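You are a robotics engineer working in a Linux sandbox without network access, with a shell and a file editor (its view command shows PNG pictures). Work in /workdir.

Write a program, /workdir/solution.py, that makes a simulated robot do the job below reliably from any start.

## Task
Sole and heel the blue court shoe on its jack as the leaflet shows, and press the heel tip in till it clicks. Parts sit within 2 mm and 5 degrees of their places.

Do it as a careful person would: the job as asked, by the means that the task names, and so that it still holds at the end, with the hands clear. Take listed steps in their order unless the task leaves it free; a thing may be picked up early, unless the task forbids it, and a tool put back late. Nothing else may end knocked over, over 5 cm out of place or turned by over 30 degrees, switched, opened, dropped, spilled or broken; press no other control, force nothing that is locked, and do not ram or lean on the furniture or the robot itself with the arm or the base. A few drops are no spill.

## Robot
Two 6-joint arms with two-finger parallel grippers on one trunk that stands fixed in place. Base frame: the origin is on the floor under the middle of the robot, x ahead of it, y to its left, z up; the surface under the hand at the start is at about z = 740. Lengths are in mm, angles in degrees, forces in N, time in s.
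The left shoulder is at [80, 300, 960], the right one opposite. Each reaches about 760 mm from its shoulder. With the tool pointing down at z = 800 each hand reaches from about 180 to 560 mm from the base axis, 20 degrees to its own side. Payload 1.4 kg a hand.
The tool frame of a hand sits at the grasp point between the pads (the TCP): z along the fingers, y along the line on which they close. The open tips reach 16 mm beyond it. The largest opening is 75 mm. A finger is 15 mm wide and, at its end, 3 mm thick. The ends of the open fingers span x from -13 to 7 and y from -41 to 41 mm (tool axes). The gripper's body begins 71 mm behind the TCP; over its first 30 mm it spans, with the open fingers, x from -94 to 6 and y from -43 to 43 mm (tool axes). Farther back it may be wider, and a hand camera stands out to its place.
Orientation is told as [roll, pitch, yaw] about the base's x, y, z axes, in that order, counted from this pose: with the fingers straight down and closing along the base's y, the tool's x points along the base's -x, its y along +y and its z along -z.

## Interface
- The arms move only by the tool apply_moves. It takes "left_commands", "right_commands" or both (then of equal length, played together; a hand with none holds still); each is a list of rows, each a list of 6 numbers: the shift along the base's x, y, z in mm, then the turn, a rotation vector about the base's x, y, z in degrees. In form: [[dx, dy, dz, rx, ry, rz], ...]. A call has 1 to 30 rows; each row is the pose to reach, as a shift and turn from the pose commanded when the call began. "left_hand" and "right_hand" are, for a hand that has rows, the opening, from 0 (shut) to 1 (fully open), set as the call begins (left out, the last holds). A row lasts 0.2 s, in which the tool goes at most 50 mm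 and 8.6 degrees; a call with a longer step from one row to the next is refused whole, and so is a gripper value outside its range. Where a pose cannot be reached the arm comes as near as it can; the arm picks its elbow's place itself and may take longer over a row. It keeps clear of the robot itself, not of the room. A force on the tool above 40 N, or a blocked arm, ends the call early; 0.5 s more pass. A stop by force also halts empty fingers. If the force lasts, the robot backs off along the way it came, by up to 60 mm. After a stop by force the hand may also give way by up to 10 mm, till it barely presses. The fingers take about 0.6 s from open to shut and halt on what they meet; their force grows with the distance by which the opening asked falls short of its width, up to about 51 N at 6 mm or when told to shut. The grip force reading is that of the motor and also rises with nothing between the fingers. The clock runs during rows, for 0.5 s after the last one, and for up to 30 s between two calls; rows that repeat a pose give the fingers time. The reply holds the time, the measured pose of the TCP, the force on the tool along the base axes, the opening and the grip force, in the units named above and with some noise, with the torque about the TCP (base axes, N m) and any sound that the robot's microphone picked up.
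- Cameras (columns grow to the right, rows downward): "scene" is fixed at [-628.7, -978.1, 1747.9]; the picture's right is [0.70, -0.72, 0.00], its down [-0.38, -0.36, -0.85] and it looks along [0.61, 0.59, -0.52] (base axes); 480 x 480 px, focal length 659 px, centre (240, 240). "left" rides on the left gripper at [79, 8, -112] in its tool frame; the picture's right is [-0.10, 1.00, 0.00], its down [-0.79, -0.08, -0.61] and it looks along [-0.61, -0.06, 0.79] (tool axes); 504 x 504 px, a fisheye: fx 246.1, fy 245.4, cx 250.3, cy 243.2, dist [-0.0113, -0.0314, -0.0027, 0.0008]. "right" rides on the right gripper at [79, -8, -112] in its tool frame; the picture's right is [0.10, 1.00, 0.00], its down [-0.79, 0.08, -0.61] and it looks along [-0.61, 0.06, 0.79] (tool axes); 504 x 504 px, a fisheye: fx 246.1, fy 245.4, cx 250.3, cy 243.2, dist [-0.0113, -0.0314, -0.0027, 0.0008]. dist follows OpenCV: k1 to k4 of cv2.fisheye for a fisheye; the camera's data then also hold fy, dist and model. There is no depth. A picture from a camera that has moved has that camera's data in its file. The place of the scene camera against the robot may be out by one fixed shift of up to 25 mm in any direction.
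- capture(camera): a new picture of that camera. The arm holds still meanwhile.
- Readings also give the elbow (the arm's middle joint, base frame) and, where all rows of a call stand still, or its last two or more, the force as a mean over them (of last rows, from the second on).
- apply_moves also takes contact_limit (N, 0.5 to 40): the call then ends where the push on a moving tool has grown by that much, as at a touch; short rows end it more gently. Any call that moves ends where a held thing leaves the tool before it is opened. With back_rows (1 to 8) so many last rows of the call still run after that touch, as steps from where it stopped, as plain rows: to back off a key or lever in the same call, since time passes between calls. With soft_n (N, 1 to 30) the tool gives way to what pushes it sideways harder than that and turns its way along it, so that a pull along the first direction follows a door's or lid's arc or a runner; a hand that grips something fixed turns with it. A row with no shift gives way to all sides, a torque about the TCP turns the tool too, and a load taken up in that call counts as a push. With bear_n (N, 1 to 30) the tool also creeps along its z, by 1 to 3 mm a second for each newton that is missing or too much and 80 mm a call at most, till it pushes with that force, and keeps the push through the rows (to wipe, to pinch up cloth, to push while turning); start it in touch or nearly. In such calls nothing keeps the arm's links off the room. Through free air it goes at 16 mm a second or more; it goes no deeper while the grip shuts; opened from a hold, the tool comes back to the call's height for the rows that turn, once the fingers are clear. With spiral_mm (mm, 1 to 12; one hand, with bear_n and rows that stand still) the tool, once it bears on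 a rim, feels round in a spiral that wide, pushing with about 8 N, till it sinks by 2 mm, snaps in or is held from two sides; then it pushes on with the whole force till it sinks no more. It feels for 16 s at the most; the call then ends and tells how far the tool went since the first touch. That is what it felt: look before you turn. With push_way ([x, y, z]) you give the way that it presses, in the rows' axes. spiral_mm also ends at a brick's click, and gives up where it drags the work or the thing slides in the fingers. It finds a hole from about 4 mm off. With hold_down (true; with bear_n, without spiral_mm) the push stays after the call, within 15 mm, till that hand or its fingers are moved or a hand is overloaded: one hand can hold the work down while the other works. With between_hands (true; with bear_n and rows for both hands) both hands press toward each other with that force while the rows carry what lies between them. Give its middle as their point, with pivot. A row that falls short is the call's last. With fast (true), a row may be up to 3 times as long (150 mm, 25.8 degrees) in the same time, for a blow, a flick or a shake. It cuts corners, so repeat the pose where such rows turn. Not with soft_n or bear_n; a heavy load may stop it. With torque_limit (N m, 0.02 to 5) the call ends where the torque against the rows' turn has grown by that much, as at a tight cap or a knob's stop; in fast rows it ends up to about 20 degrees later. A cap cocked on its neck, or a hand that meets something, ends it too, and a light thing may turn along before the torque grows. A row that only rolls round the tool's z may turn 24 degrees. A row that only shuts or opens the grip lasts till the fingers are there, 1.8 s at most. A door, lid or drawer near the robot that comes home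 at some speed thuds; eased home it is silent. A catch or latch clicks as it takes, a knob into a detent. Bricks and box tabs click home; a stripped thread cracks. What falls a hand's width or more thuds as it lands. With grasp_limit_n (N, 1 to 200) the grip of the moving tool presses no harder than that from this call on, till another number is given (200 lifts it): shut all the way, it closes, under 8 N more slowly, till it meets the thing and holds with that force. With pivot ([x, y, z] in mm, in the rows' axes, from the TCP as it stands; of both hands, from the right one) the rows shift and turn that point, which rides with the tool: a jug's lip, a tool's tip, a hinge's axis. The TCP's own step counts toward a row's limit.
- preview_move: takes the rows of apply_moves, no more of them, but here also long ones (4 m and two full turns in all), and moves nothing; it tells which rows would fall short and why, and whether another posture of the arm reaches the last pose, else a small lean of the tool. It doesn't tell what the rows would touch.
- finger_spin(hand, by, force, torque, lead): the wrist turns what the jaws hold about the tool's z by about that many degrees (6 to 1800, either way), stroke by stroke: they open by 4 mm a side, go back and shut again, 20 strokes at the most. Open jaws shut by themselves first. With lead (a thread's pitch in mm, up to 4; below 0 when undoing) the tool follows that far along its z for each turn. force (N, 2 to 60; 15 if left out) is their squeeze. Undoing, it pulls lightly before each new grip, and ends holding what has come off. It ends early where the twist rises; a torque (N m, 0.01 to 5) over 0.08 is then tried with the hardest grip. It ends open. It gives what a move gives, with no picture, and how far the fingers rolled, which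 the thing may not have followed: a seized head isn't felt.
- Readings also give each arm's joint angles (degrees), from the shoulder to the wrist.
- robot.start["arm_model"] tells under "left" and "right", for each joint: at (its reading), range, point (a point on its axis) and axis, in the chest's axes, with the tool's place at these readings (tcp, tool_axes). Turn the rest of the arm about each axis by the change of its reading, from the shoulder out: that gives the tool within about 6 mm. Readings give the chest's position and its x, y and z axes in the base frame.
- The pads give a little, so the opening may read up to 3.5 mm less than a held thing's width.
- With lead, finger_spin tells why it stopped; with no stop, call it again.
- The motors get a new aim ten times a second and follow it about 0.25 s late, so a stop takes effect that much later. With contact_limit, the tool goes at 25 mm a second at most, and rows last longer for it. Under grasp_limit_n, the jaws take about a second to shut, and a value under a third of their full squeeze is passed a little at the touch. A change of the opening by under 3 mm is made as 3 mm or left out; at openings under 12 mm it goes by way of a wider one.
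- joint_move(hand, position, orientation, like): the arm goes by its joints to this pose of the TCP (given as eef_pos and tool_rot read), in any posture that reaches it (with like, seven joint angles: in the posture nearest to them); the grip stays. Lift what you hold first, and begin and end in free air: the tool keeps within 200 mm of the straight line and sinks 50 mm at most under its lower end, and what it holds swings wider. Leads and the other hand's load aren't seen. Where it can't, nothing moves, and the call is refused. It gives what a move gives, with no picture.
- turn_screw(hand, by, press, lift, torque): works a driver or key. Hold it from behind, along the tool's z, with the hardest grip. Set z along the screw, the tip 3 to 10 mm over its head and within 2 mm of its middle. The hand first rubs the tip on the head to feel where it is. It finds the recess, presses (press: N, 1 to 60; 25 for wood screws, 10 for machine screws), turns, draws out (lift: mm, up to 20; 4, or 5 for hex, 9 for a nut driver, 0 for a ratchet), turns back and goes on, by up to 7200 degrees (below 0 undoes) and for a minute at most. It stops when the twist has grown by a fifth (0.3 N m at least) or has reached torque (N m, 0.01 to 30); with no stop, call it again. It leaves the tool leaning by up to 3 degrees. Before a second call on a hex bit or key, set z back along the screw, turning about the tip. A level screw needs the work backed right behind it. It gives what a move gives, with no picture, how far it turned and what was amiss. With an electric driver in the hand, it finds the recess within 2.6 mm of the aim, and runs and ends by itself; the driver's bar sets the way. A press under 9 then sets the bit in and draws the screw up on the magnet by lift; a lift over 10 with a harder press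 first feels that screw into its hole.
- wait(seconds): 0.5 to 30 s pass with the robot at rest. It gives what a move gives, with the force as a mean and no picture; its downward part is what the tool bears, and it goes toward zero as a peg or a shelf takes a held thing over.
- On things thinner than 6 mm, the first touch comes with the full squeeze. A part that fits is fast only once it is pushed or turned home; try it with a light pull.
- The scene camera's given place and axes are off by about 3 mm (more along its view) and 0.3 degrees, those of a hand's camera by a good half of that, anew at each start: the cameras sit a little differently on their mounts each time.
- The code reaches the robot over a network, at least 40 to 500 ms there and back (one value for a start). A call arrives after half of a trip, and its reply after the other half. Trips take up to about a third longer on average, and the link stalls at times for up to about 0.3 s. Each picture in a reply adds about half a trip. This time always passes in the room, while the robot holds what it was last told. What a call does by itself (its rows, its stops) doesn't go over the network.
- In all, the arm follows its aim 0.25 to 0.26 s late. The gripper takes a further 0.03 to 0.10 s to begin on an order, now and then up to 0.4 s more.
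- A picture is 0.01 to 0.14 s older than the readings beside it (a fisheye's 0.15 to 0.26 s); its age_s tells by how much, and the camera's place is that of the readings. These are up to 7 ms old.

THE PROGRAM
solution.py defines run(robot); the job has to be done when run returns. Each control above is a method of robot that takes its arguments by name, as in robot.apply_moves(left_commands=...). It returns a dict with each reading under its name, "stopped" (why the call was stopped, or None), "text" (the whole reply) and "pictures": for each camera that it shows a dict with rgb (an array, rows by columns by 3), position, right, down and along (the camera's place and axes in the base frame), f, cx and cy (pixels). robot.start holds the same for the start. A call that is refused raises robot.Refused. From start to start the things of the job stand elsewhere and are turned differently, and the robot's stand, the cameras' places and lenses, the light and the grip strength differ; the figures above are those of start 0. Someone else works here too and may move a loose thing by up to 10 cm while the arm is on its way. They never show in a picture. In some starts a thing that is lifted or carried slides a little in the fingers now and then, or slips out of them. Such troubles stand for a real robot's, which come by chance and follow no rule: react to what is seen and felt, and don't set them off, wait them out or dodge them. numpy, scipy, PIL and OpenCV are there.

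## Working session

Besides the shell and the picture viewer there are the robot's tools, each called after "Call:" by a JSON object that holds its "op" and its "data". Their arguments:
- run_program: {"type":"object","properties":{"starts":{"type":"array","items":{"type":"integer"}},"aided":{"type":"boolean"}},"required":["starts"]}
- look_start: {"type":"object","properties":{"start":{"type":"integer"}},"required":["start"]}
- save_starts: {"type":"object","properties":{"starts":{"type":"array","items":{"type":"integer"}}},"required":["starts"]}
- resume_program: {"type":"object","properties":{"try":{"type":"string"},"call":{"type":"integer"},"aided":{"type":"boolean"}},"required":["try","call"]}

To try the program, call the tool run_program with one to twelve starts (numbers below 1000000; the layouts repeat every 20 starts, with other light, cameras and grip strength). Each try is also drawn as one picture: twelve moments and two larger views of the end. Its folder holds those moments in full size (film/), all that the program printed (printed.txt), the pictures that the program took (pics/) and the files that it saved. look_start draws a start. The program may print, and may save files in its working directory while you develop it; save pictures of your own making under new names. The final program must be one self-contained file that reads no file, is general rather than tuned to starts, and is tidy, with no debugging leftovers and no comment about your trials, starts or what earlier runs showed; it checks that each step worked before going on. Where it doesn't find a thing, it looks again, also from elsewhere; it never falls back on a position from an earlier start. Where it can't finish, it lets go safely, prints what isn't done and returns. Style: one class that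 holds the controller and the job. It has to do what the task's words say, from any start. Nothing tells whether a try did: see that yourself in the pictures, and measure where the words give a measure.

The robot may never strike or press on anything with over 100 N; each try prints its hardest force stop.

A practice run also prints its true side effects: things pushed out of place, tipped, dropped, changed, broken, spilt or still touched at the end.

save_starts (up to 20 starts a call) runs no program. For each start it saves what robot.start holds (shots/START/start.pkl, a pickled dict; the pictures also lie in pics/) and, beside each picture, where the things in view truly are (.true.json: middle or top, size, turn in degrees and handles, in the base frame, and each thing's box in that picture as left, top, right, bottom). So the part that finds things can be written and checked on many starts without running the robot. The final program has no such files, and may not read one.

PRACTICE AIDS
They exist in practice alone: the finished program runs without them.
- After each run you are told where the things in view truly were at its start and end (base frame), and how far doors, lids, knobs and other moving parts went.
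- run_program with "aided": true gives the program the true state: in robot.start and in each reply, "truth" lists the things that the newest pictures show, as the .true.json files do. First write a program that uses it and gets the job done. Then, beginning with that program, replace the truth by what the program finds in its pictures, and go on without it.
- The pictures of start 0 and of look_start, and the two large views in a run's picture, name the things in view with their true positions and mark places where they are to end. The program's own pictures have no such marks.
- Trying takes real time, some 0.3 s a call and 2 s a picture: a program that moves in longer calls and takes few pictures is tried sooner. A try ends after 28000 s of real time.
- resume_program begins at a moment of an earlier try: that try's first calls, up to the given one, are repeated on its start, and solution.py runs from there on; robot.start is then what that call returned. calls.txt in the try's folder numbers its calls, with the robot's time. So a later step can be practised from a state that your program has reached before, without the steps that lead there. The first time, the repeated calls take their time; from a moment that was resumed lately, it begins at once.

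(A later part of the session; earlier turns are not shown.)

```bash
cd /workdir; cat runs/014_start{0,1,2,17}/trace.txt | cut -c1-330
```

```text
13 A q sd [0.04 0.19 0.31 0.24 0.10 0.10] mean [-0.01 0.41 0.13 0.12 -0.06 0.05] tcp sd [0.59 0.26 1.03] mean [-1.2 -0.3 -3.5]
25 B q sd [0.06 0.31 0.50 0.34 0.09 0.10] mean [-0.05 0.08 0.40 -0.05 -0.00 0.02] tcp sd [0.68 0.58 0.91] mean [-1.3 -0.8 -2.3]
37 C q sd [0.09 0.32 0.57 0.33 0.10 0.07] mean [0.03 0.03 0.21 0.11 0.07 0.09] tcp sd [0.84 0.78 0.91] mean [-1.3 -0.3 -1.1]
49 D q sd [0.04 0.11 0.25 0.20 0.13 0.10] mean [-0.07 0.00 -0.20 0.41 -0.12 -0.01] tcp sd [0.42 0.41 0.83] mean [-0.8 -0.5 0.9]
61 E q sd [0.06 0.23 0.52 0.39 0.09 0.15] mean [-0.01 0.37 0.10 0.06 0.02 0.07] tcp sd [0.74 0.65 1.97] mean [-0.8 -0.3 -3.1]
73 F q sd [0.07 0.17 0.34 0.24 0.10 0.10] mean [-0.02 0.35 0.28 -0.00 0.01 -0.01] tcp sd [0.31 0.51 0.89] mean [-1.2 -0.6 -3.7]
73 END clock 126.0 real 123
13 A q sd [0.07 0.19 0.46 0.37 0.10 0.08] mean [0.01 0.28 0.15 0.12 0.03 0.06] tcp sd [0.53 0.47 0.89] mean [-1.0 -0.4 -3.5]
25 B q sd [0.06 0.17 0.26 0.26 0.12 0.08] mean [-0.03 0.30 0.04 -0.01 -0.05 0.05] tcp sd [0.52 0.59 1.32] mean [-0.1 -0.2 -2.9]
37 C q sd [0.10 0.23 0.39 0.27 0.16 0.18] mean [0.00 0.24 0.05 -0.08 0.02 0.11] tcp sd [0.96 0.81 2.18] mean [0.1 0.1 -2.3]
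49 D q sd [0.08 0.30 0.43 0.28 0.11 0.09] mean [-0.04 0.32 0.01 0.09 0.03 0.16] tcp sd [0.82 0.65 1.76] mean [-0.2 -0.5 -3.0]
61 E q sd [0.10 0.26 0.47 0.22 0.14 0.15] mean [-0.05 0.04 0.39 -0.28 0.07 0.10] tcp sd [1.23 0.83 1.54] mean [-0.2 -0.7 -2.2]
73 F q sd [0.06 0.11 0.27 0.25 0.11 0.10] mean [0.01 0.44 0.12 0.09 -0.10 0.08] tcp sd [0.38 0.46 1.31] mean [-0.9 -0.0 -4.7]
73 END clock 154.8 real 150
13 A q sd [0.04 0.10 0.14 0.14 0.10 0.12] mean [0.02 0.43 0.06 0.08 -0.10 0.02] tcp sd [0.37 0.34 0.43] mean [-1.7 0.4 -2.7]
25 B q sd [0.06 0.19 0.27 0.25 0.08 0.11] mean [-0.05 0.24 0.29 -0.22 -0.09 -0.03] tcp sd [0.51 0.39 0.73] mean [-1.4 -0.1 -2.5]
37 C q sd [0.05 0.20 0.25 0.21 0.11 0.11] mean [-0.04 0.13 0.18 -0.20 0.05 0.03] tcp sd [0.82 0.41 1.13] mean [-0.6 -0.4 -1.5]
49 D q sd [0.04 0.20 0.18 0.15 0.11 0.12] mean [0.01 0.35 0.14 -0.13 -0.02 0.01] tcp sd [0.39 0.23 0.91] mean [-1.1 0.1 -2.6]
61 E q sd [0.05 0.15 0.11 0.16 0.10 0.14] mean [0.01 0.20 0.07 -0.03 0.01 0.05] tcp sd [0.90 0.18 0.77] mean [-0.8 0.1 -1.4]
73 F q sd [0.03 0.09 0.16 0.14 0.09 0.10] mean [-0.06 0.39 0.09 0.04 -0.09 -0.14] tcp sd [0.42 0.24 0.46] mean [-1.6 -0.2 -2.6]
73 END clock 127.4 real 123
2 40 [402.9 -334.2 803.1] [-0.3 -0.5 0.0] [0.0 0.4 -0.2] [0.01 0.03 -0.01]
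3 20 [402.1 -334.7 784.0] [-0.3 -0.4 0.0] [1.0 0.9 0.4] [-0.01 0.02 -0.01]
4 10 [401.9 -334.6 772.9] [-0.3 -0.4 0.0] [-1.5 0.4 1.1] [0.00 0.01 -0.04]
5 0 [402.8 -334.8 763.5] [-0.3 -0.5 0.0] [-0.5 -0.2 1.5] [-0.02 -0.01 -0.02]
6 -10 [402.6 -334.8 755.3] [-0.3 -0.6 0.0] [0.8 0.3 3.3] [-0.01 0.02 -0.04]
7 -20 [402.5 -334.7 754.6] [-0.3 -0.6 -0.1] [-1.0 0.3 8.4] [-0.02 0.02 0.00]
8 -30 [402.7 -334.6 754.0] [-0.3 -0.5 0.0] [-2.8 1.0 12.8] [-0.01 0.06 -0.03]
9 -40 [402.8 -334.8 753.5] [-0.3 -0.1 0.0] [-2.3 1.6 18.4] [0.01 0.08 0.00]
10 -50 [402.8 -335.0 752.9] [-0.2 0.4 0.0] [-1.5 0.6 24.2] [0.02 0.03 0.02]
11 -40 [402.9 -334.7 753.4] [-0.2 0.4 0.0] [-0.6 1.8 18.9] [0.00 0.07 0.02]
12 -30 [402.8 -334.6 753.8] [-0.2 0.4 0.0] [1.5 0.6 14.7] [0.00 0.11 0.02]
13 -20 [402.8 -334.5 754.3] [-0.2 0.3 0.0] [1.8 0.7 9.4] [0.04 0.11 -0.03]
14 -10 [402.8 -334.5 755.1] [-0.2 0.1 0.0] [3.0 -1.1 4.3] [-0.03 0.04 -0.01]
15 0 [400.0 -334.3 755.9] [-0.2 0.6 0.0] [1.2 -0.4 -0.4] [-0.03 0.00 0.01]
16 20 [396.5 -334.1 775.5] [-0.1 0.9 0.0] [-1.1 0.5 -0.9] [-0.02 0.00 0.03]
17 40 [395.9 -334.1 794.4] [-0.1 0.9 0.0] [-0.5 -0.3 -2.0] [0.00 -0.02 -0.01]
20 40 [402.1 -335.9 802.8] [-0.2 -35.3 0.2] [-0.3 0.7 0.3] [0.02 0.01 0.00]
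21 20 [402.1 -335.2 782.8] [-0.2 -35.3 0.3] [0.4 -0.5 0.7] [0.03 0.02 0.02]
22 10 [402.5 -336.1 773.4] [-0.2 -35.3 0.2] [0.2 -0.2 1.4] [0.04 0.02 0.01]
23 0 [401.7 -335.8 762.8] [-0.2 -35.1 0.2] [0.4 -0.1 2.2] [0.00 0.03 0.02]
24 -10 [402.1 -336.1 754.8] [-0.2 -35.4 0.2] [-3.7 0.3 8.8] [-0.02 0.06 -0.02]
25 -20 [401.9 -335.6 754.1] [-0.1 -35.6 0.2] [-11.4 0.6 22.6] [-0.02 0.19 -0.01]
26   REPLY stopped in row 3 (right hand): the force on the tool passed its limit at 44 N (the readings are from after the stop); the commanded pose is now the measured one ['stops so far: 1, the hardest at 44 N', 'stopped in row 3 (right hand): the force on the tool passed its limit at 44 N (the readings are from after the stop)
26 stopped -30
27   REPLY None ['stops so far: 1, the hardest at 44 N']
28 [0, 0, 0, 0, 0, 0] {} [396.2 -333.7 795.2] [0.1 -34.1 0.0] [0.6 -0.2 -1.7] None  ['stops so far: 1, the hardest at 44 N']
29 [0, 0, -90, 0, 0, 0] {'contact_limit': 10} [401.2 -334.4 755.3] [0.0 -35.2 0.1] [-0.1 0.2 -0.1] stopped in row 2 (right hand): the force on the tool changed by as much as was asked; the commanded pose now lies on the row's line, as far along as the tool got  ['stops so far: 1, the hardest at 44 N', "stopped in row 2 (right ha
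30 [0, 0, 0, 0, 0, 0] {} [401.2 -334.5 755.3] [0.0 -35.2 0.0] [0.6 0.0 0.3] None  ['stops so far: 1, the hardest at 44 N']
31 [0, 0, 20, 0, 0, 0] {} [395.4 -332.6 770.1] [0.2 -33.8 0.0] [-0.2 -0.9 -1.3] None  ['stops so far: 1, the hardest at 44 N']
32 [0, 0, 20, 0, 0, 0] {} [396.1 -333.0 792.0] [0.2 -34.0 0.0] [0.1 0.0 -1.4] None  ['stops so far: 1, the hardest at 44 N']
33 [0, 0, -20, 0, 0, 0] {} [401.5 -333.7 779.4] [0.0 -35.0 0.1] [0.4 -0.1 0.7] None  ['stops so far: 1, the hardest at 44 N']
34 [0, 0, 0, 0, 0, 0] {'bear_n': 20, 'push_way': [0, 0, -1]} [400.3 -333.5 754.1] [0.1 -35.2 0.0] [-10.6 0.2 21.0] None  ['stops so far: 1, the hardest at 44 N']
35 [0, 0, 0, 0, 0, 0] {} [400.3 -333.5 754.1] [0.1 -35.2 0.0] [-9.9 0.0 22.7] None  ['stops so far: 1, the hardest at 44 N']
36 [0, 0, 30, 0, 0, 0] {} [393.2 -332.2 765.9] [0.4 -33.4 -0.1] [-0.5 -0.2 -1.2] None  ['stops so far: 1, the hardest at 44 N']
37 [0, 0, -150, 0, 0, 0] {} [400.5 -333.8 755.4] [0.2 -35.0 0.0] [-1.1 0.0 3.0] stopped in row 3 (right hand): the force on the tool passed its limit at 40 N (the readings are from after the stop); the commanded pose is now the measured one  ['stops so far: 2, the hardest at 44 N', 'stopped in row 3 (right hand): the force on th
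38 [0, 0, 0, 0, 0, 0] {} [400.5 -333.8 755.4] [0.2 -35.0 0.0] [-0.4 -0.3 1.9] None  ['stops so far: 2, the hardest at 44 N']
39 [0, 0, 30, 0, 0, 0] {} [396.0 -333.4 779.8] [0.3 -34.4 -0.2] [0.2 0.5 -0.5] None  ['stops so far: 2, the hardest at 44 N']
40 [0, 0, 30, 0, 0, 0] {} [397.5 -333.4 810.8] [0.3 -34.6 -0.1] [0.1 0.6 -0.4] None  ['stops so far: 2, the hardest at 44 N']
41 [0, 0, -30, 0, 0, 0] {} [401.7 -333.8 788.6] [0.2 -35.5 0.0] [-0.2 -0.4 0.8] None  ['stops so far: 2, the hardest at 44 N']
41 END clock 37.5 real 58
```

```bash
cd /workdir && ls -la . src && wc -l src/*.py
```

```text
.:
total 272
drwxr-xr-x  9 agent agent  4096 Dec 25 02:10 .
drwxr-xr-x 22 root  root   4096 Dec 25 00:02 ..
drwxr-xr-x  2 agent agent  4096 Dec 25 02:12 __pycache__
-rw-r--r--  1 agent agent  3994 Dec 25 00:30 ba2.py
-rw-r--r--  1 agent agent   129 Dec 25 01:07 build.py
-rw-r--r--  1 agent agent  2543 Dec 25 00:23 cam.py
-rw-r--r--  1 agent agent 71064 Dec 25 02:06 cobbler.py
-rw-r--r--  1 agent agent  5466 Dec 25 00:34 core.py
-rw-r--r--  1 agent agent  4260 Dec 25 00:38 dev.py
-rw-r--r--  1 agent agent   638 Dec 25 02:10 devmoves.py
-rw-r--r--  1 agent agent   345 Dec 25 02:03 devstate.py
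-rw-r--r--  1 agent agent   707 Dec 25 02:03 devview.py
-rw-r--r--  1 agent agent   674 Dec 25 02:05 ds13.py
-rw-r--r--  1 agent agent  3489 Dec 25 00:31 ds17.py
-rw-r--r--  1 agent agent  1346 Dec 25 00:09 explore_lib.py
-rw-r--r--  1 agent agent   227 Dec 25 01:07 fake.py
-rw-r--r--  1 agent agent  3531 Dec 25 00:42 fingerfit.py
-rw-r--r--  1 agent agent  2709 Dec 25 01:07 harness.py
-rw-r--r--  1 agent agent  3153 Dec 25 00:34 init_shapes.py
-rw-r--r--  1 agent agent   914 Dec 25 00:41 k17.py
-rw-r--r--  1 agent agent  3157 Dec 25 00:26 kfit.py
-rw-r--r--  1 agent agent  1601 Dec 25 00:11 kin.py
-rw-r--r--  1 agent agent  7982 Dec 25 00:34 model0.pkl
-rw-r--r--  1 agent agent 19860 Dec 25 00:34 model1.pkl
-rw-r--r--  1 agent agent   650 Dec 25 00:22 mont.py
-rw-r--r--  1 agent agent  5325 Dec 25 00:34 offfit.py
-rw-r--r--  1 agent agent  5722 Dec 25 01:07 old_class.py
drwxr-xr-x  2 agent agent  4096 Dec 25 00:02 pics
-rw-r--r--  1 agent agent  4038 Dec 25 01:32 refit.py
-rw-r--r--  1 agent agent  1697 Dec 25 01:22 replay.py
drwxr-xr-x 46 agent agent  4096 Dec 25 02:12 runs
-rw-r--r--  1 agent agent  4372 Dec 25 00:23 sfm.py
-rw-r--r--  1 agent agent  1948 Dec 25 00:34 shapes.py
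drwxr-xr-x 22 agent agent  4096 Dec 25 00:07 shots
-rw-r--r--  1 agent agent  2804 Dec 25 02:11 solution.py
drwxr-xr-x  3 agent agent  4096 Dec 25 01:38 src
drwxr-xr-x  3 agent agent  4096 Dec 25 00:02 start0
-rw-r--r--  1 agent agent  1674 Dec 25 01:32 tables.py
-rw-r--r--  1 agent agent  3490 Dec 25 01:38 tracing.py
drwxr-xr-x  2 agent agent  4096 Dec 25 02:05 v

src:
total 96
drwxr-xr-x 3 agent agent  4096 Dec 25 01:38 .
drwxr-xr-x 9 agent agent  4096 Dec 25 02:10 ..
drwxr-xr-x 2 agent agent  4096 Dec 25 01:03 __pycache__
-rw-r--r-- 1 agent agent  5041 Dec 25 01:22 a_geometry.py
-rw-r--r-- 1 agent agent  5844 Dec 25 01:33 b_a_tables.py
-rw-r--r-- 1 agent agent  6740 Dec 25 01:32 b_b_shapes.py
-rw-r--r-- 1 agent agent 14976 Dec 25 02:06 c_vision.py
-rw-r--r-- 1 agent agent  2983 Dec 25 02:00 d_a_space.py
-rw-r--r-- 1 agent agent  2385 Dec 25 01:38 d_b_grips.py
-rw-r--r-- 1 agent agent 11882 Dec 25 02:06 e_a_state.py
-rw-r--r-- 1 agent agent 10985 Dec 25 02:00 e_b_motion.py
-rw-r--r-- 1 agent agent 10228 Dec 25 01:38 e_c_job.py
  139 src/a_geometry.py
   68 src/b_a_tables.py
  126 src/b_b_shapes.py
  263 src/c_vision.py
   56 src/d_a_space.py
   37 src/d_b_grips.py
  207 src/e_a_state.py
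  191 src/e_b_motion.py
  202 src/e_c_job.py
 1289 total
```

```bash
cd /workdir && cat src/a_geometry.py src/b_b_shapes.py && cut -c1-200 src/b_a_tables.py | head -60
```

```text
from types import SimpleNamespace as Record

import cv2
import numpy as np
from scipy.spatial.transform import Rotation

DEG = np.pi / 180
X, Y, Z = np.eye(3)


# ---------------------------------------------------------------- rigid poses (4 x 4, also in stacks)

def unit(v):
    return v / (np.linalg.norm(v, axis=-1, keepdims=True) + 1e-12)


def skew(v):
    return np.cross(np.eye(3), np.asarray(v, float)[..., None, :])


def frame(position=(0, 0, 0), axes=np.eye(3)):
    position, axes = np.asarray(position, float), np.asarray(axes, float)
    T = np.zeros(np.broadcast_shapes(position.shape[:-1], axes.shape[:-2]) + (4, 4))
    T[..., :3, :3], T[..., :3, 3], T[..., 3, 3] = axes, position, 1
    return T


def turn(axis, degrees):
    a, K = np.asarray(degrees, float)[..., None, None] * DEG, skew(axis)
    return frame(axes=np.eye(3) + np.sin(a) * K + (1 - np.cos(a)) * K @ K)


def inverse(T):
    R = np.swapaxes(T[..., :3, :3], -1, -2)
    return frame(-(R @ T[..., :3, 3:])[..., 0], R)


def carry(T, points):
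    points = np.asarray(points, float)
    moved = np.atleast_2d(points) @ np.swapaxes(T[..., :3, :3], -1, -2) + T[..., None, :3, 3]
    return moved[..., 0, :] if points.ndim == 1 else moved


def screw(twist):
    """The pose that a twist (shift, then rotation vector) leads to."""
    K, a = skew(twist[3:]), np.linalg.norm(twist[3:]) + 1e-9
    b, c = .5 * np.sinc(a / 2 / np.pi) ** 2, 1 / 6 - a * a / 120
    return frame((np.eye(3) + b * K + c * K @ K) @ twist[:3], np.eye(3) + np.sinc(a / np.pi) * K + b * K @ K)


def adjoint(T):
    R = T[:3, :3]
    return np.block([[R, skew(T[:3, 3]) @ R], [np.zeros((3, 3)), R]])


def rotation_vector(T):
    return Rotation.from_matrix(T[..., :3, :3]).as_rotvec() / DEG


def twist_of(T):
    return np.r_[T[:3, 3], rotation_vector(T) * DEG]


def tilt(T):
    return np.arccos(np.clip(T[..., 2, 2], -1, 1)) / DEG


def heading(T):
    return np.arctan2(T[..., 1, 0] - T[..., 0, 1], T[..., 0, 0] + T[..., 1, 1]) / DEG


def spread(shift, degrees):
    return np.r_[np.broadcast_to(shift, 3), np.broadcast_to(degrees, 3) * DEG]


# ---------------------------------------------------------------- the arms

SIDE = {'left': 1, 'right': -1}
OTHER = {'left': 'right', 'right': 'left'}
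DOWN = turn(Y, 180)
LINKS = np.array([20, 264, 252.24, 74])
ELBOW_BEND = 13.76 * DEG
FLANGE = np.array([44, 0, 166.3])
JOINT_LOW = np.array([-100, -60, 30, -85, -82, -114]) * DEG
JOINT_HIGH = np.array([100, 112, 165, 86, 82, 114]) * DEG


def arm_chain(hand, q):
    """Tool pose, a point on each joint's axis and the axes, for joint angles q."""
    q1, q2, q3, q4, q5, q6 = np.moveaxis(q, -1, 0)
    swing = turn(Z, q1 / DEG)
    out, across = swing[..., :3, 0], swing[..., :3, 1]
    points = [np.array([60, 300 * SIDE[hand], 960]) + 0 * out]
    for length, a in zip(LINKS, (np.pi / 2 + 0 * q1, q2, q2 + q3 - ELBOW_BEND, q2 + q3 + q4)):
        points.append(points[-1] + length * (np.sin(a)[..., None] * out + np.cos(a)[..., None] * Z))
    wrist = swing @ turn(Y, (q2 + q3 + q4) / DEG - 180)
    T = wrist @ turn(X, -q5 / DEG) @ turn(Z, -q6 / DEG) @ DOWN
    T[..., :3, 3] = points[-1] + T[..., :3, :3] @ FLANGE
    axes = [Z + 0 * out, across, across, across, -wrist[..., :3, 0], T[..., :3, 2]]
    return T, np.stack(points + points[-1:], -2), np.stack(axes, -2)


def arm_joints(hand, T):
    """Joint angles for tool poses; a pose out of reach gets a straight elbow."""
    w = T[..., :3, 3] - T[..., :3, :3] @ FLANGE - [60, 300 * SIDE[hand], 960]
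    q1 = np.arctan2(w[..., 1], w[..., 0])
    M = turn(Z, -q1 / DEG) @ T @ DOWN
    pitch = np.arctan2(M[..., 0, 2], M[..., 2, 2]) + np.pi
    r = np.hypot(w[..., 0], w[..., 1]) - LINKS[0] - LINKS[3] * np.sin(pitch)
    z = w[..., 2] - LINKS[3] * np.cos(pitch)
    a, b = LINKS[1:3]
    bend = np.arccos(np.clip((r * r + z * z - a * a - b * b) / (2 * a * b), -1, 1))
    q2 = np.arctan2(r, z) - np.arctan2(b * np.sin(bend), a + b * np.cos(bend))
    q3 = bend + ELBOW_BEND
    q5, q6 = np.arcsin(np.clip(M[..., 1, 2], -1, 1)), np.arctan2(-M[..., 1, 0], M[..., 1, 1])
    return np.stack([q1, q2, q3, pitch - q2 - q3, q5, q6], -1)


def joint_room(q):
    return np.minimum(q - JOINT_LOW, JOINT_HIGH - q).min(-1) / DEG


def joint_twists(points, axes):
    return np.c_[np.cross(points, axes), axes].T


def gravity_torques(T, points, axes):
    masses = ((points[1:3].mean(0), 1.4, 1), (points[2:4].mean(0), 1, 2), (points[4], .5, 3),
              (carry(T, [-44, 0, -110]), 1, 5))
    return sum((np.cross(c - points, -9.81e-3 * m * Z) * axes).sum(1) * (np.arange(6) <= k) for c, m, k in masses)


def read_joints(hand, reply):
    """Joint angles that agree best with both the joint and the position readings."""
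    s = -SIDE[hand]
    q = (np.delete(reply[hand + '_joint angles'], 2) - [0, 0, 0, 0, 90, 0]) * [s, 1, 1, 1, s, s] * DEG
    T, points, axes = arm_chain(hand, q)
    J = np.cross(axes, T[:3, 3] - points).T
    return q + J.T @ np.linalg.solve(J @ J.T + 5000 * np.eye(3), reply[hand + '_eef_pos'] - T[:3, 3])
FACES = {'shank': (0, 2.5), 'cork': (0, 2.5), 'sole': (2.5, 6.5), 'tread': (6.5, 10), 'heel': (6.5, 38.3),
         'plate': (38.3, 41.3), 'tip': (41.8, 49.5)}  # under and upper side; the first four lie on the arch
PARTS = list(FACES)
PLAIN, BOLD, MARK = range(3)
FINGER = np.array([  # z, near x, far x, then y of the four corners beyond half the opening
    (-58, 7.2, -67.9, 3.2, 25.7, 20, 4.2), (-11.4, 6, -29.6, .7, 7.6, 7, .8), (15.3, 6.2, -5.4, 0, 2.7, 2.6, -.1)])


def arch(x):
    return np.interp(x, ARCH[:2], [ARCH[2], 0.])


def ring(outline, z, arched=False):
    if not arched:
        return np.c_[outline, np.full(len(outline), z)]
    corners = []
    for a, b in zip(outline, np.roll(outline, -1, 0)):
        bends = sorted((x for x in ARCH[:2] if (a[0] - x) * (b[0] - x) < 0), key=lambda x: abs(x - a[0]))
        corners += [a] + [a + (b - a) * (x - a[0]) / (b[0] - a[0]) for x in bends]
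    return np.c_[corners, z + arch(np.array(corners)[:, 0])]


def circle(x, y, radius):
    a = np.arange(12) * 30 * DEG
    return np.c_[x + radius * np.cos(a), y + radius * np.sin(a)]


def rectangle(a, b):
    return np.array([(a, b), (-a, b), (-a, -b), (a, -b)], float)


def dee(front, middle, back, half, front_half, power):
    a = np.arange(-90, 91, 15) * DEG
    curve = np.c_[middle + (back - middle) * np.abs(np.cos(a)) ** power, half * np.sign(a) * np.abs(np.sin(a)) ** power]
    return np.r_[[(front, -front_half)], curve, [(front, front_half)]]


def upward(corners):
    step = np.roll(corners, -1, 0) - corners
    return unit(Z - X * (step[:, 2] / (step[:, 0] + 1e-9))[:, None])


def solid(rings, weights, kind=BOLD):
    """Edges (ends, normals of both faces, weight, kind) and triangles of a body through rings, bottom first."""
    a = np.array(rings)
    b, n = np.roll(a, -1, 1), a.shape[1]
    sides = unit(np.cross(b[:-1] + b[1:] - a[:-1] - a[1:], a[1:] + b[1:] - a[:-1] - b[:-1]))
    faces = np.r_[[-upward(a[0])], sides, [upward(a[-1])]]
    edges = [np.c_[a[k], b[k], faces[k], faces[k + 1], [(w, kind)] * n] for k, w in enumerate(weights)]
    edges += [np.c_[a[k], a[k + 1], np.roll(s, 1, 0), s, [(weights[k + 1], kind)] * n] for k, s in enumerate(sides)]
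    quads = [(a[k], b[k], b[k + 1], a[k + 1]) for k in range(len(sides))]
    for k in (0, -1):
        spine = a[k, :, 1].mean() * Y
        quads.append((a[k], b[k], b[k] * [1, 0, 1] + spine, a[k] * [1, 0, 1] + spine))
    return np.vstack(edges), np.vstack([np.stack([q[0], q[k], q[k + 1]], 1) for q in quads for k in (1, 2)])


def marking(corners, weight=1., side=1):
    """A line on a face that looks up (side 1) or down (side -1); counter-clockwise round what counts as the thing."""
    normal, corners = side * upward(corners[::side]), corners[::side]
    return np.c_[corners, np.roll(corners, -1, 0), normal, normal, [(weight, MARK)] * len(corners)], np.zeros((0, 3, 3))


def mesh(pieces):
    """Points along the edges of these pieces, and the triangles that hide what is behind them."""
    edges, triangles = (np.vstack(x) for x in zip(*pieces))
    edges = edges[edges[:, 12] > 0]
    length = np.linalg.norm(edges[:, 3:6] - edges[:, :3], axis=1)
    count = np.maximum(1, np.round(length / 1.71)).astype(int)
    i = np.repeat(np.arange(len(edges)), count)
    share = (np.arange(len(i)) - (np.cumsum(count) - count)[i] + .5) / count[i]
    start, end, first, second, (weight, kind) = *edges[i, :12].reshape(-1, 4, 3).swapaxes(0, 1), edges[i, 12:].T
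    along, points = unit(end - start), start + (end - start) * share[:, None]
    area = np.linalg.norm(np.cross(triangles[:, 1] - triangles[:, 0], triangles[:, 2] - triangles[:, 0]), axis=1)
    return Record(points=points, along=along, normals=np.array([first, second]), weight=weight, kind=kind,
                  outward=np.where((kind == MARK)[:, None], np.cross(along, first), first + second),
                  sharp=((first * second).sum(1) < .8) | (kind == MARK), length=(length / count)[i],
                  triangles=triangles[area > .05], middle=(points.min(0) + points.max(0)) / 2)


def holes(name, outlines, arched):
    return [marking(ring(outline, z, arched)[::-1], 1.5, side)
            for outline in outlines for z, side in zip(FACES[name], (-1, 1))]


def shape(name):
    slot, eyes = rectangle(*HOLES[1:]), [circle(x, y, HOLES[0]) for x, y, _ in PINS]
    flat = {'shank': (SHANK, [eyes[2], slot]), 'cork': (CORK, eyes[:2]), 'sole': (SOLE, eyes + [slot]),
            'tread': (TREAD, eyes[:2]), 'plate': (dee(*HEEL[-1]), [slot])}
    if name in flat:
        (border, cuts), arched, sides = flat[name], name != 'plate', 1 if name == 'sole' else .3
        rings = [ring(border, z, arched) for z in FACES[name]]
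        faces = [marking(corners, 1 - sides, side) for corners, side in zip(rings, (-1, 1))]
        return mesh([solid(rings, (sides, sides))] + faces + holes(name, cuts, arched))
    if name == 'heel':
        rings = [ring(dee(*section), z) for section, z in zip(HEEL, np.linspace(*FACES[name], len(HEEL)))]
        return mesh([solid(rings, [1] * len(rings))] + holes(name, [slot], False))
    if name == 'tip':
        (radius, length, point, thickness), z = TIP_PIN, FACES[name][0]
        pin = [ring(circle(0, 0, r), z - depth) for r, depth in ((.6, length), (radius, length - point), (radius, 0))]
        return mesh([solid([ring(dee(*HEEL[-1]), h) for h in (z, z + thickness)], (1, 1)), solid(pin, (.6, .6, .6), PLAIN)])
    if name == 'holder':
        z = FACES['tip'][0]
        return mesh([solid([ring(rectangle(*HOLDER[:2]), h) for h in (z - HOLDER[2], z)], (.3, 1)),
                     marking(ring(circle(0, 0, HOLDER[3]), z)[::-1], 2)])
    a, b, top_a, top_b, chamfer, top, bore = POST
    post = [ring(rectangle(a, b), 0.), ring(rectangle(a, b), chamfer), ring(rectangle(top_a, top_b), top)]
    pins = [solid([ring(circle(x, y, r), z) for r, z in ((PIN[0], arch(x)), (PIN[0], end - PIN[2]), (PIN[1], end))],
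                  (.3, 1, 1), PLAIN) for x, y, end in PINS]
    rim = solid([ring(UPPER, z, True) for z in (RIM[0] - 2, RIM[0])], (0, .5), PLAIN)[0]
    last = solid([ring(UPPER, z, True) for z in (-50, 0)], (0, 0))[1]
    return mesh(pins + [solid(post, (.3, 1, 1), PLAIN), marking(ring(circle(0, 0, bore), top)[::-1], 1.5),
                        marking(ring(INSOLE, 0, True)), (rim, last)])


def finger_rings(opening, side):
    z, near, far, *y = FINGER.T
    rings = np.stack([np.c_[x, side * (w + opening / 2), z] for x, w in zip((near, near, far, far), y)], 1)
    return rings if side > 0 else rings[:, ::-1]


def finger_mesh(opening):
    return mesh([solid(finger_rings(opening, side), (1, 1, 1)) for side in (1, -1)])


MESH = {name: shape(name) for name in PARTS + ['shoe', 'holder']}


# ---------------------------------------------------------------- shapes of the shoe and its parts
# Every part is given in its final place. The origin lies on the post's axis at the heel seat,
# x runs from the toe to the heel and z up.

ARCH = np.array([-126.85, -31.73, 39.4])  # x of both bends and the rise between them
PINS = np.array([  # x, y and top of the three locating pins
    (-182.05, 2.82, 50.55), (-148.03, 2.82, 50.71), (-95.99, -3.06, 34.39)])
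PIN = np.array([1.97, 1.09, 1.53])  # radius, radius at the top, length of the taper
POST = np.array([  # half sizes, half sizes at the top, heights of chamfer and top, bore
    6.05, 4.07, 4.82, 3.19, 38.6, 41.81, 1.92])
HOLES = np.array([2.43, 6.3, 4.3])  # radius of a pin hole, half sizes of a slot
RIM = np.array([2.5])  # height of the rim round the insole
HEEL = np.array([  # D-shaped sections from the seat up; the last is also that of plate and tip
    (-29.07, -13.86, 27.1, 28.04, 27.4, 0.78), (-24.51, -10.43, 23.35, 23.87, 23.28, 0.78),
    (-21.28, -8.4, 20.14, 20.48, 20.17, 0.77), (-18.86, -8.01, 17.69, 17.21, 17.96, 0.75),
    (-18.05, -10.47, 16.84, 17.48, 16.94, 0.75)])
TIP_PIN = np.array([1.53, 12.32, 1.82, 7.23])  # radius, length, length of the point, thickness of the tip
HOLDER = np.array([10.87, 10.87, 15.46, 2.29])  # half sizes, height, radius of the hole
INSOLE = np.array([  # outlines, counter-clockwise
    (-190, -8.8), (-185.6, -10.1), (-181.7, -12.1), (-178.4, -15), (-174.3, -16.6), (-169.9, -17.1), (-165.8, -17.9),
    (-161.7, -20), (-157.8, -21.6), (-153.9, -23.5), (-149.9, -23.2), (-145.6, -23.6), (-141.2, -23.9),
    (-137.4, -26), (-133.1, -27.5), (-128.9, -26.7), (-124.8, -25.2), (-120.4, -25.5), (-116, -26.1),
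    (-111.8, -25.2), (-107.5, -24.3), (-103.5, -22.4), (-99.4, -21.9), (-95.3, -22.2), (-91.5, -20.6),
    (-87.6, -18.7), (-83.5, -17.3), (-79.2, -15.8), (-75.2, -16.7), (-71.1, -17.5), (-66.8, -16.3), (-62.7, -14.8),
    (-58.4, -14.3), (-54.2, -15.4), (-49.8, -15), (-45.6, -13.9), (-41.3, -13), (-37.1, -12.3), (-32.8, -13.1),
    (-28.5, -14.3), (-24.5, -13.9), (-20.2, -12.7), (-15.8, -12.7), (-11.4, -14), (-2.9, -12.1), (-5.5, -3),
    (-10.5, -1.5), (-9, 2.4), (-4.1, 5.8), (-6.9, 11.1), (-11.8, 12.9), (-15.7, 14.2), (-20, 13.7), (-24.1, 12.4),
    (-28.4, 12.3), (-31.9, 12.9), (-36.3, 13.4), (-40.6, 12.8), (-44.6, 10.7), (-48.7, 10.1), (-53.1, 10.8),
    (-57.4, 10.5), (-61.8, 10.7), (-65.6, 8.8), (-69.8, 7.2), (-73.9, 7.9), (-78, 9.8), (-82.4, 9.9), (-86.7, 10.5),
    (-90.7, 12.1), (-94.6, 14.1), (-98.2, 16.7), (-102.1, 18.6), (-106.6, 19.1), (-110.6, 20.7), (-114.6, 22.2),
    (-118, 25.1), (-122.1, 26.8), (-126.5, 27), (-130.7, 26.4), (-134.8, 27.6), (-139, 28.6), (-143.3, 28.2),
    (-147.6, 27.3), (-151.8, 25.9), (-156.1, 26.4), (-160.4, 26.7), (-164.7, 26.2), (-168.9, 24.7), (-172.3, 22.3),
    (-176.4, 20.9), (-180.8, 21.7), (-185.1, 20.6), (-188.9, 18.2), (-192.1, 15.3), (-194.1, 11.4), (-194.4, 7),
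    (-194.3, 2.6), (-194.4, -1.9), (-193.3, -6)])
UPPER = np.array([
    (-210.3, -9.9), (-208.5, -13.9), (-203.3, -20.8), (-197.7, -24.3), (-188.7, -27.6), (-178.9, -31.3),
    (-169, -34.5), (-159, -36.7), (-149, -38.6), (-139.1, -40.3), (-127, -40.7), (-118, -40), (-109, -38.4),
    (-99, -36.7), (-89, -34.2), (-79.1, -31.4), (-66, -30.6), (-52, -29.4), (-38, -27.8), (-22, -27.5), (-10, -27.8),
    (-0.2, -26.7), (7.6, -24.6), (15.4, -21.1), (21.6, -14.8), (25.4, -7), (26.4, 0), (25.5, 7), (21.7, 14.8),
    (15.2, 20.9), (7.4, 24.3), (-0.2, 26.6), (-10, 27.7), (-22, 27.4), (-38, 26.1), (-51.9, 24.1), (-61.9, 23.1),
    (-70, 22.5), (-78.2, 23.1), (-89.1, 27.2), (-99.1, 31.4), (-109.1, 35.2), (-119.2, 38.9), (-127.2, 40.9),
    (-139, 42.1), (-149, 41.8), (-158.9, 41.2), (-168.8, 40.1), (-178.7, 38), (-188.6, 35.5), (-197.2, 33.2),
    (-203.4, 30), (-207.6, 24.6), (-210.2, 19.9)])
SOLE = np.array([
    (-210.6, -9.9), (-210.5, -14.9), (-204.9, -22.6), (-198.4, -25.9), (-189.3, -29.2), (-179.4, -32.7),
    (-169.3, -35.6), (-159.2, -37.8), (-149.1, -39.5), (-139.1, -41), (-127, -41), (-118, -40.1), (-109, -38.5),
    (-98.9, -36.7), (-89, -34.1), (-79, -31.7), (-66, -31.1), (-52, -29.8), (-38, -28.4), (-22, -27.9), (-10, -28.3),
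    (0, -27.8), (7.9, -25.9), (16.5, -22.7), (23.7, -16), (26.8, -7.4), (26.6, 0), (26.8, 7.4), (23.6, 16),
    (16.5, 22.6), (7.9, 25.7), (0, 27.9), (-10, 28.2), (-22, 27.7), (-38, 26.2), (-52, 24.5), (-62, 23.6),
    (-70, 23.2), (-78.1, 23.6), (-89.2, 27), (-99.1, 31.1), (-109.3, 34.8), (-119.3, 38.5), (-127.1, 41.3),
    (-139, 42.6), (-149, 42.4), (-159, 41.9), (-169, 41), (-178.9, 39.2), (-188.7, 36.8), (-197.5, 34.7),
    (-204.5, 32.1), (-209.9, 25.9), (-210.7, 20)])
SHANK = np.array([
    (-118.2, -6.8), (-114.6, -10.2), (-109.9, -11.5), (-95, -12.8), (-78, -13.8), (-60, -13), (-45, -11.5),
    (-32, -12.1), (-12, -12.2), (7.7, -12.3), (13.1, -6.9), (13.2, 7.1), (7.6, 12.2), (-12, 12.2), (-32, 11.4),
    (-44.8, 8.1), (-59.9, 6.1), (-78, 5.4), (-95, 6.4), (-111.9, 8.1), (-118.2, 5.3)])
CORK = np.array([
    (-199.1, -5.1), (-196.1, -10.8), (-190, -16), (-181.5, -19.6), (-171.4, -22.8), (-161.3, -25.2), (-151.4, -26.9),
```

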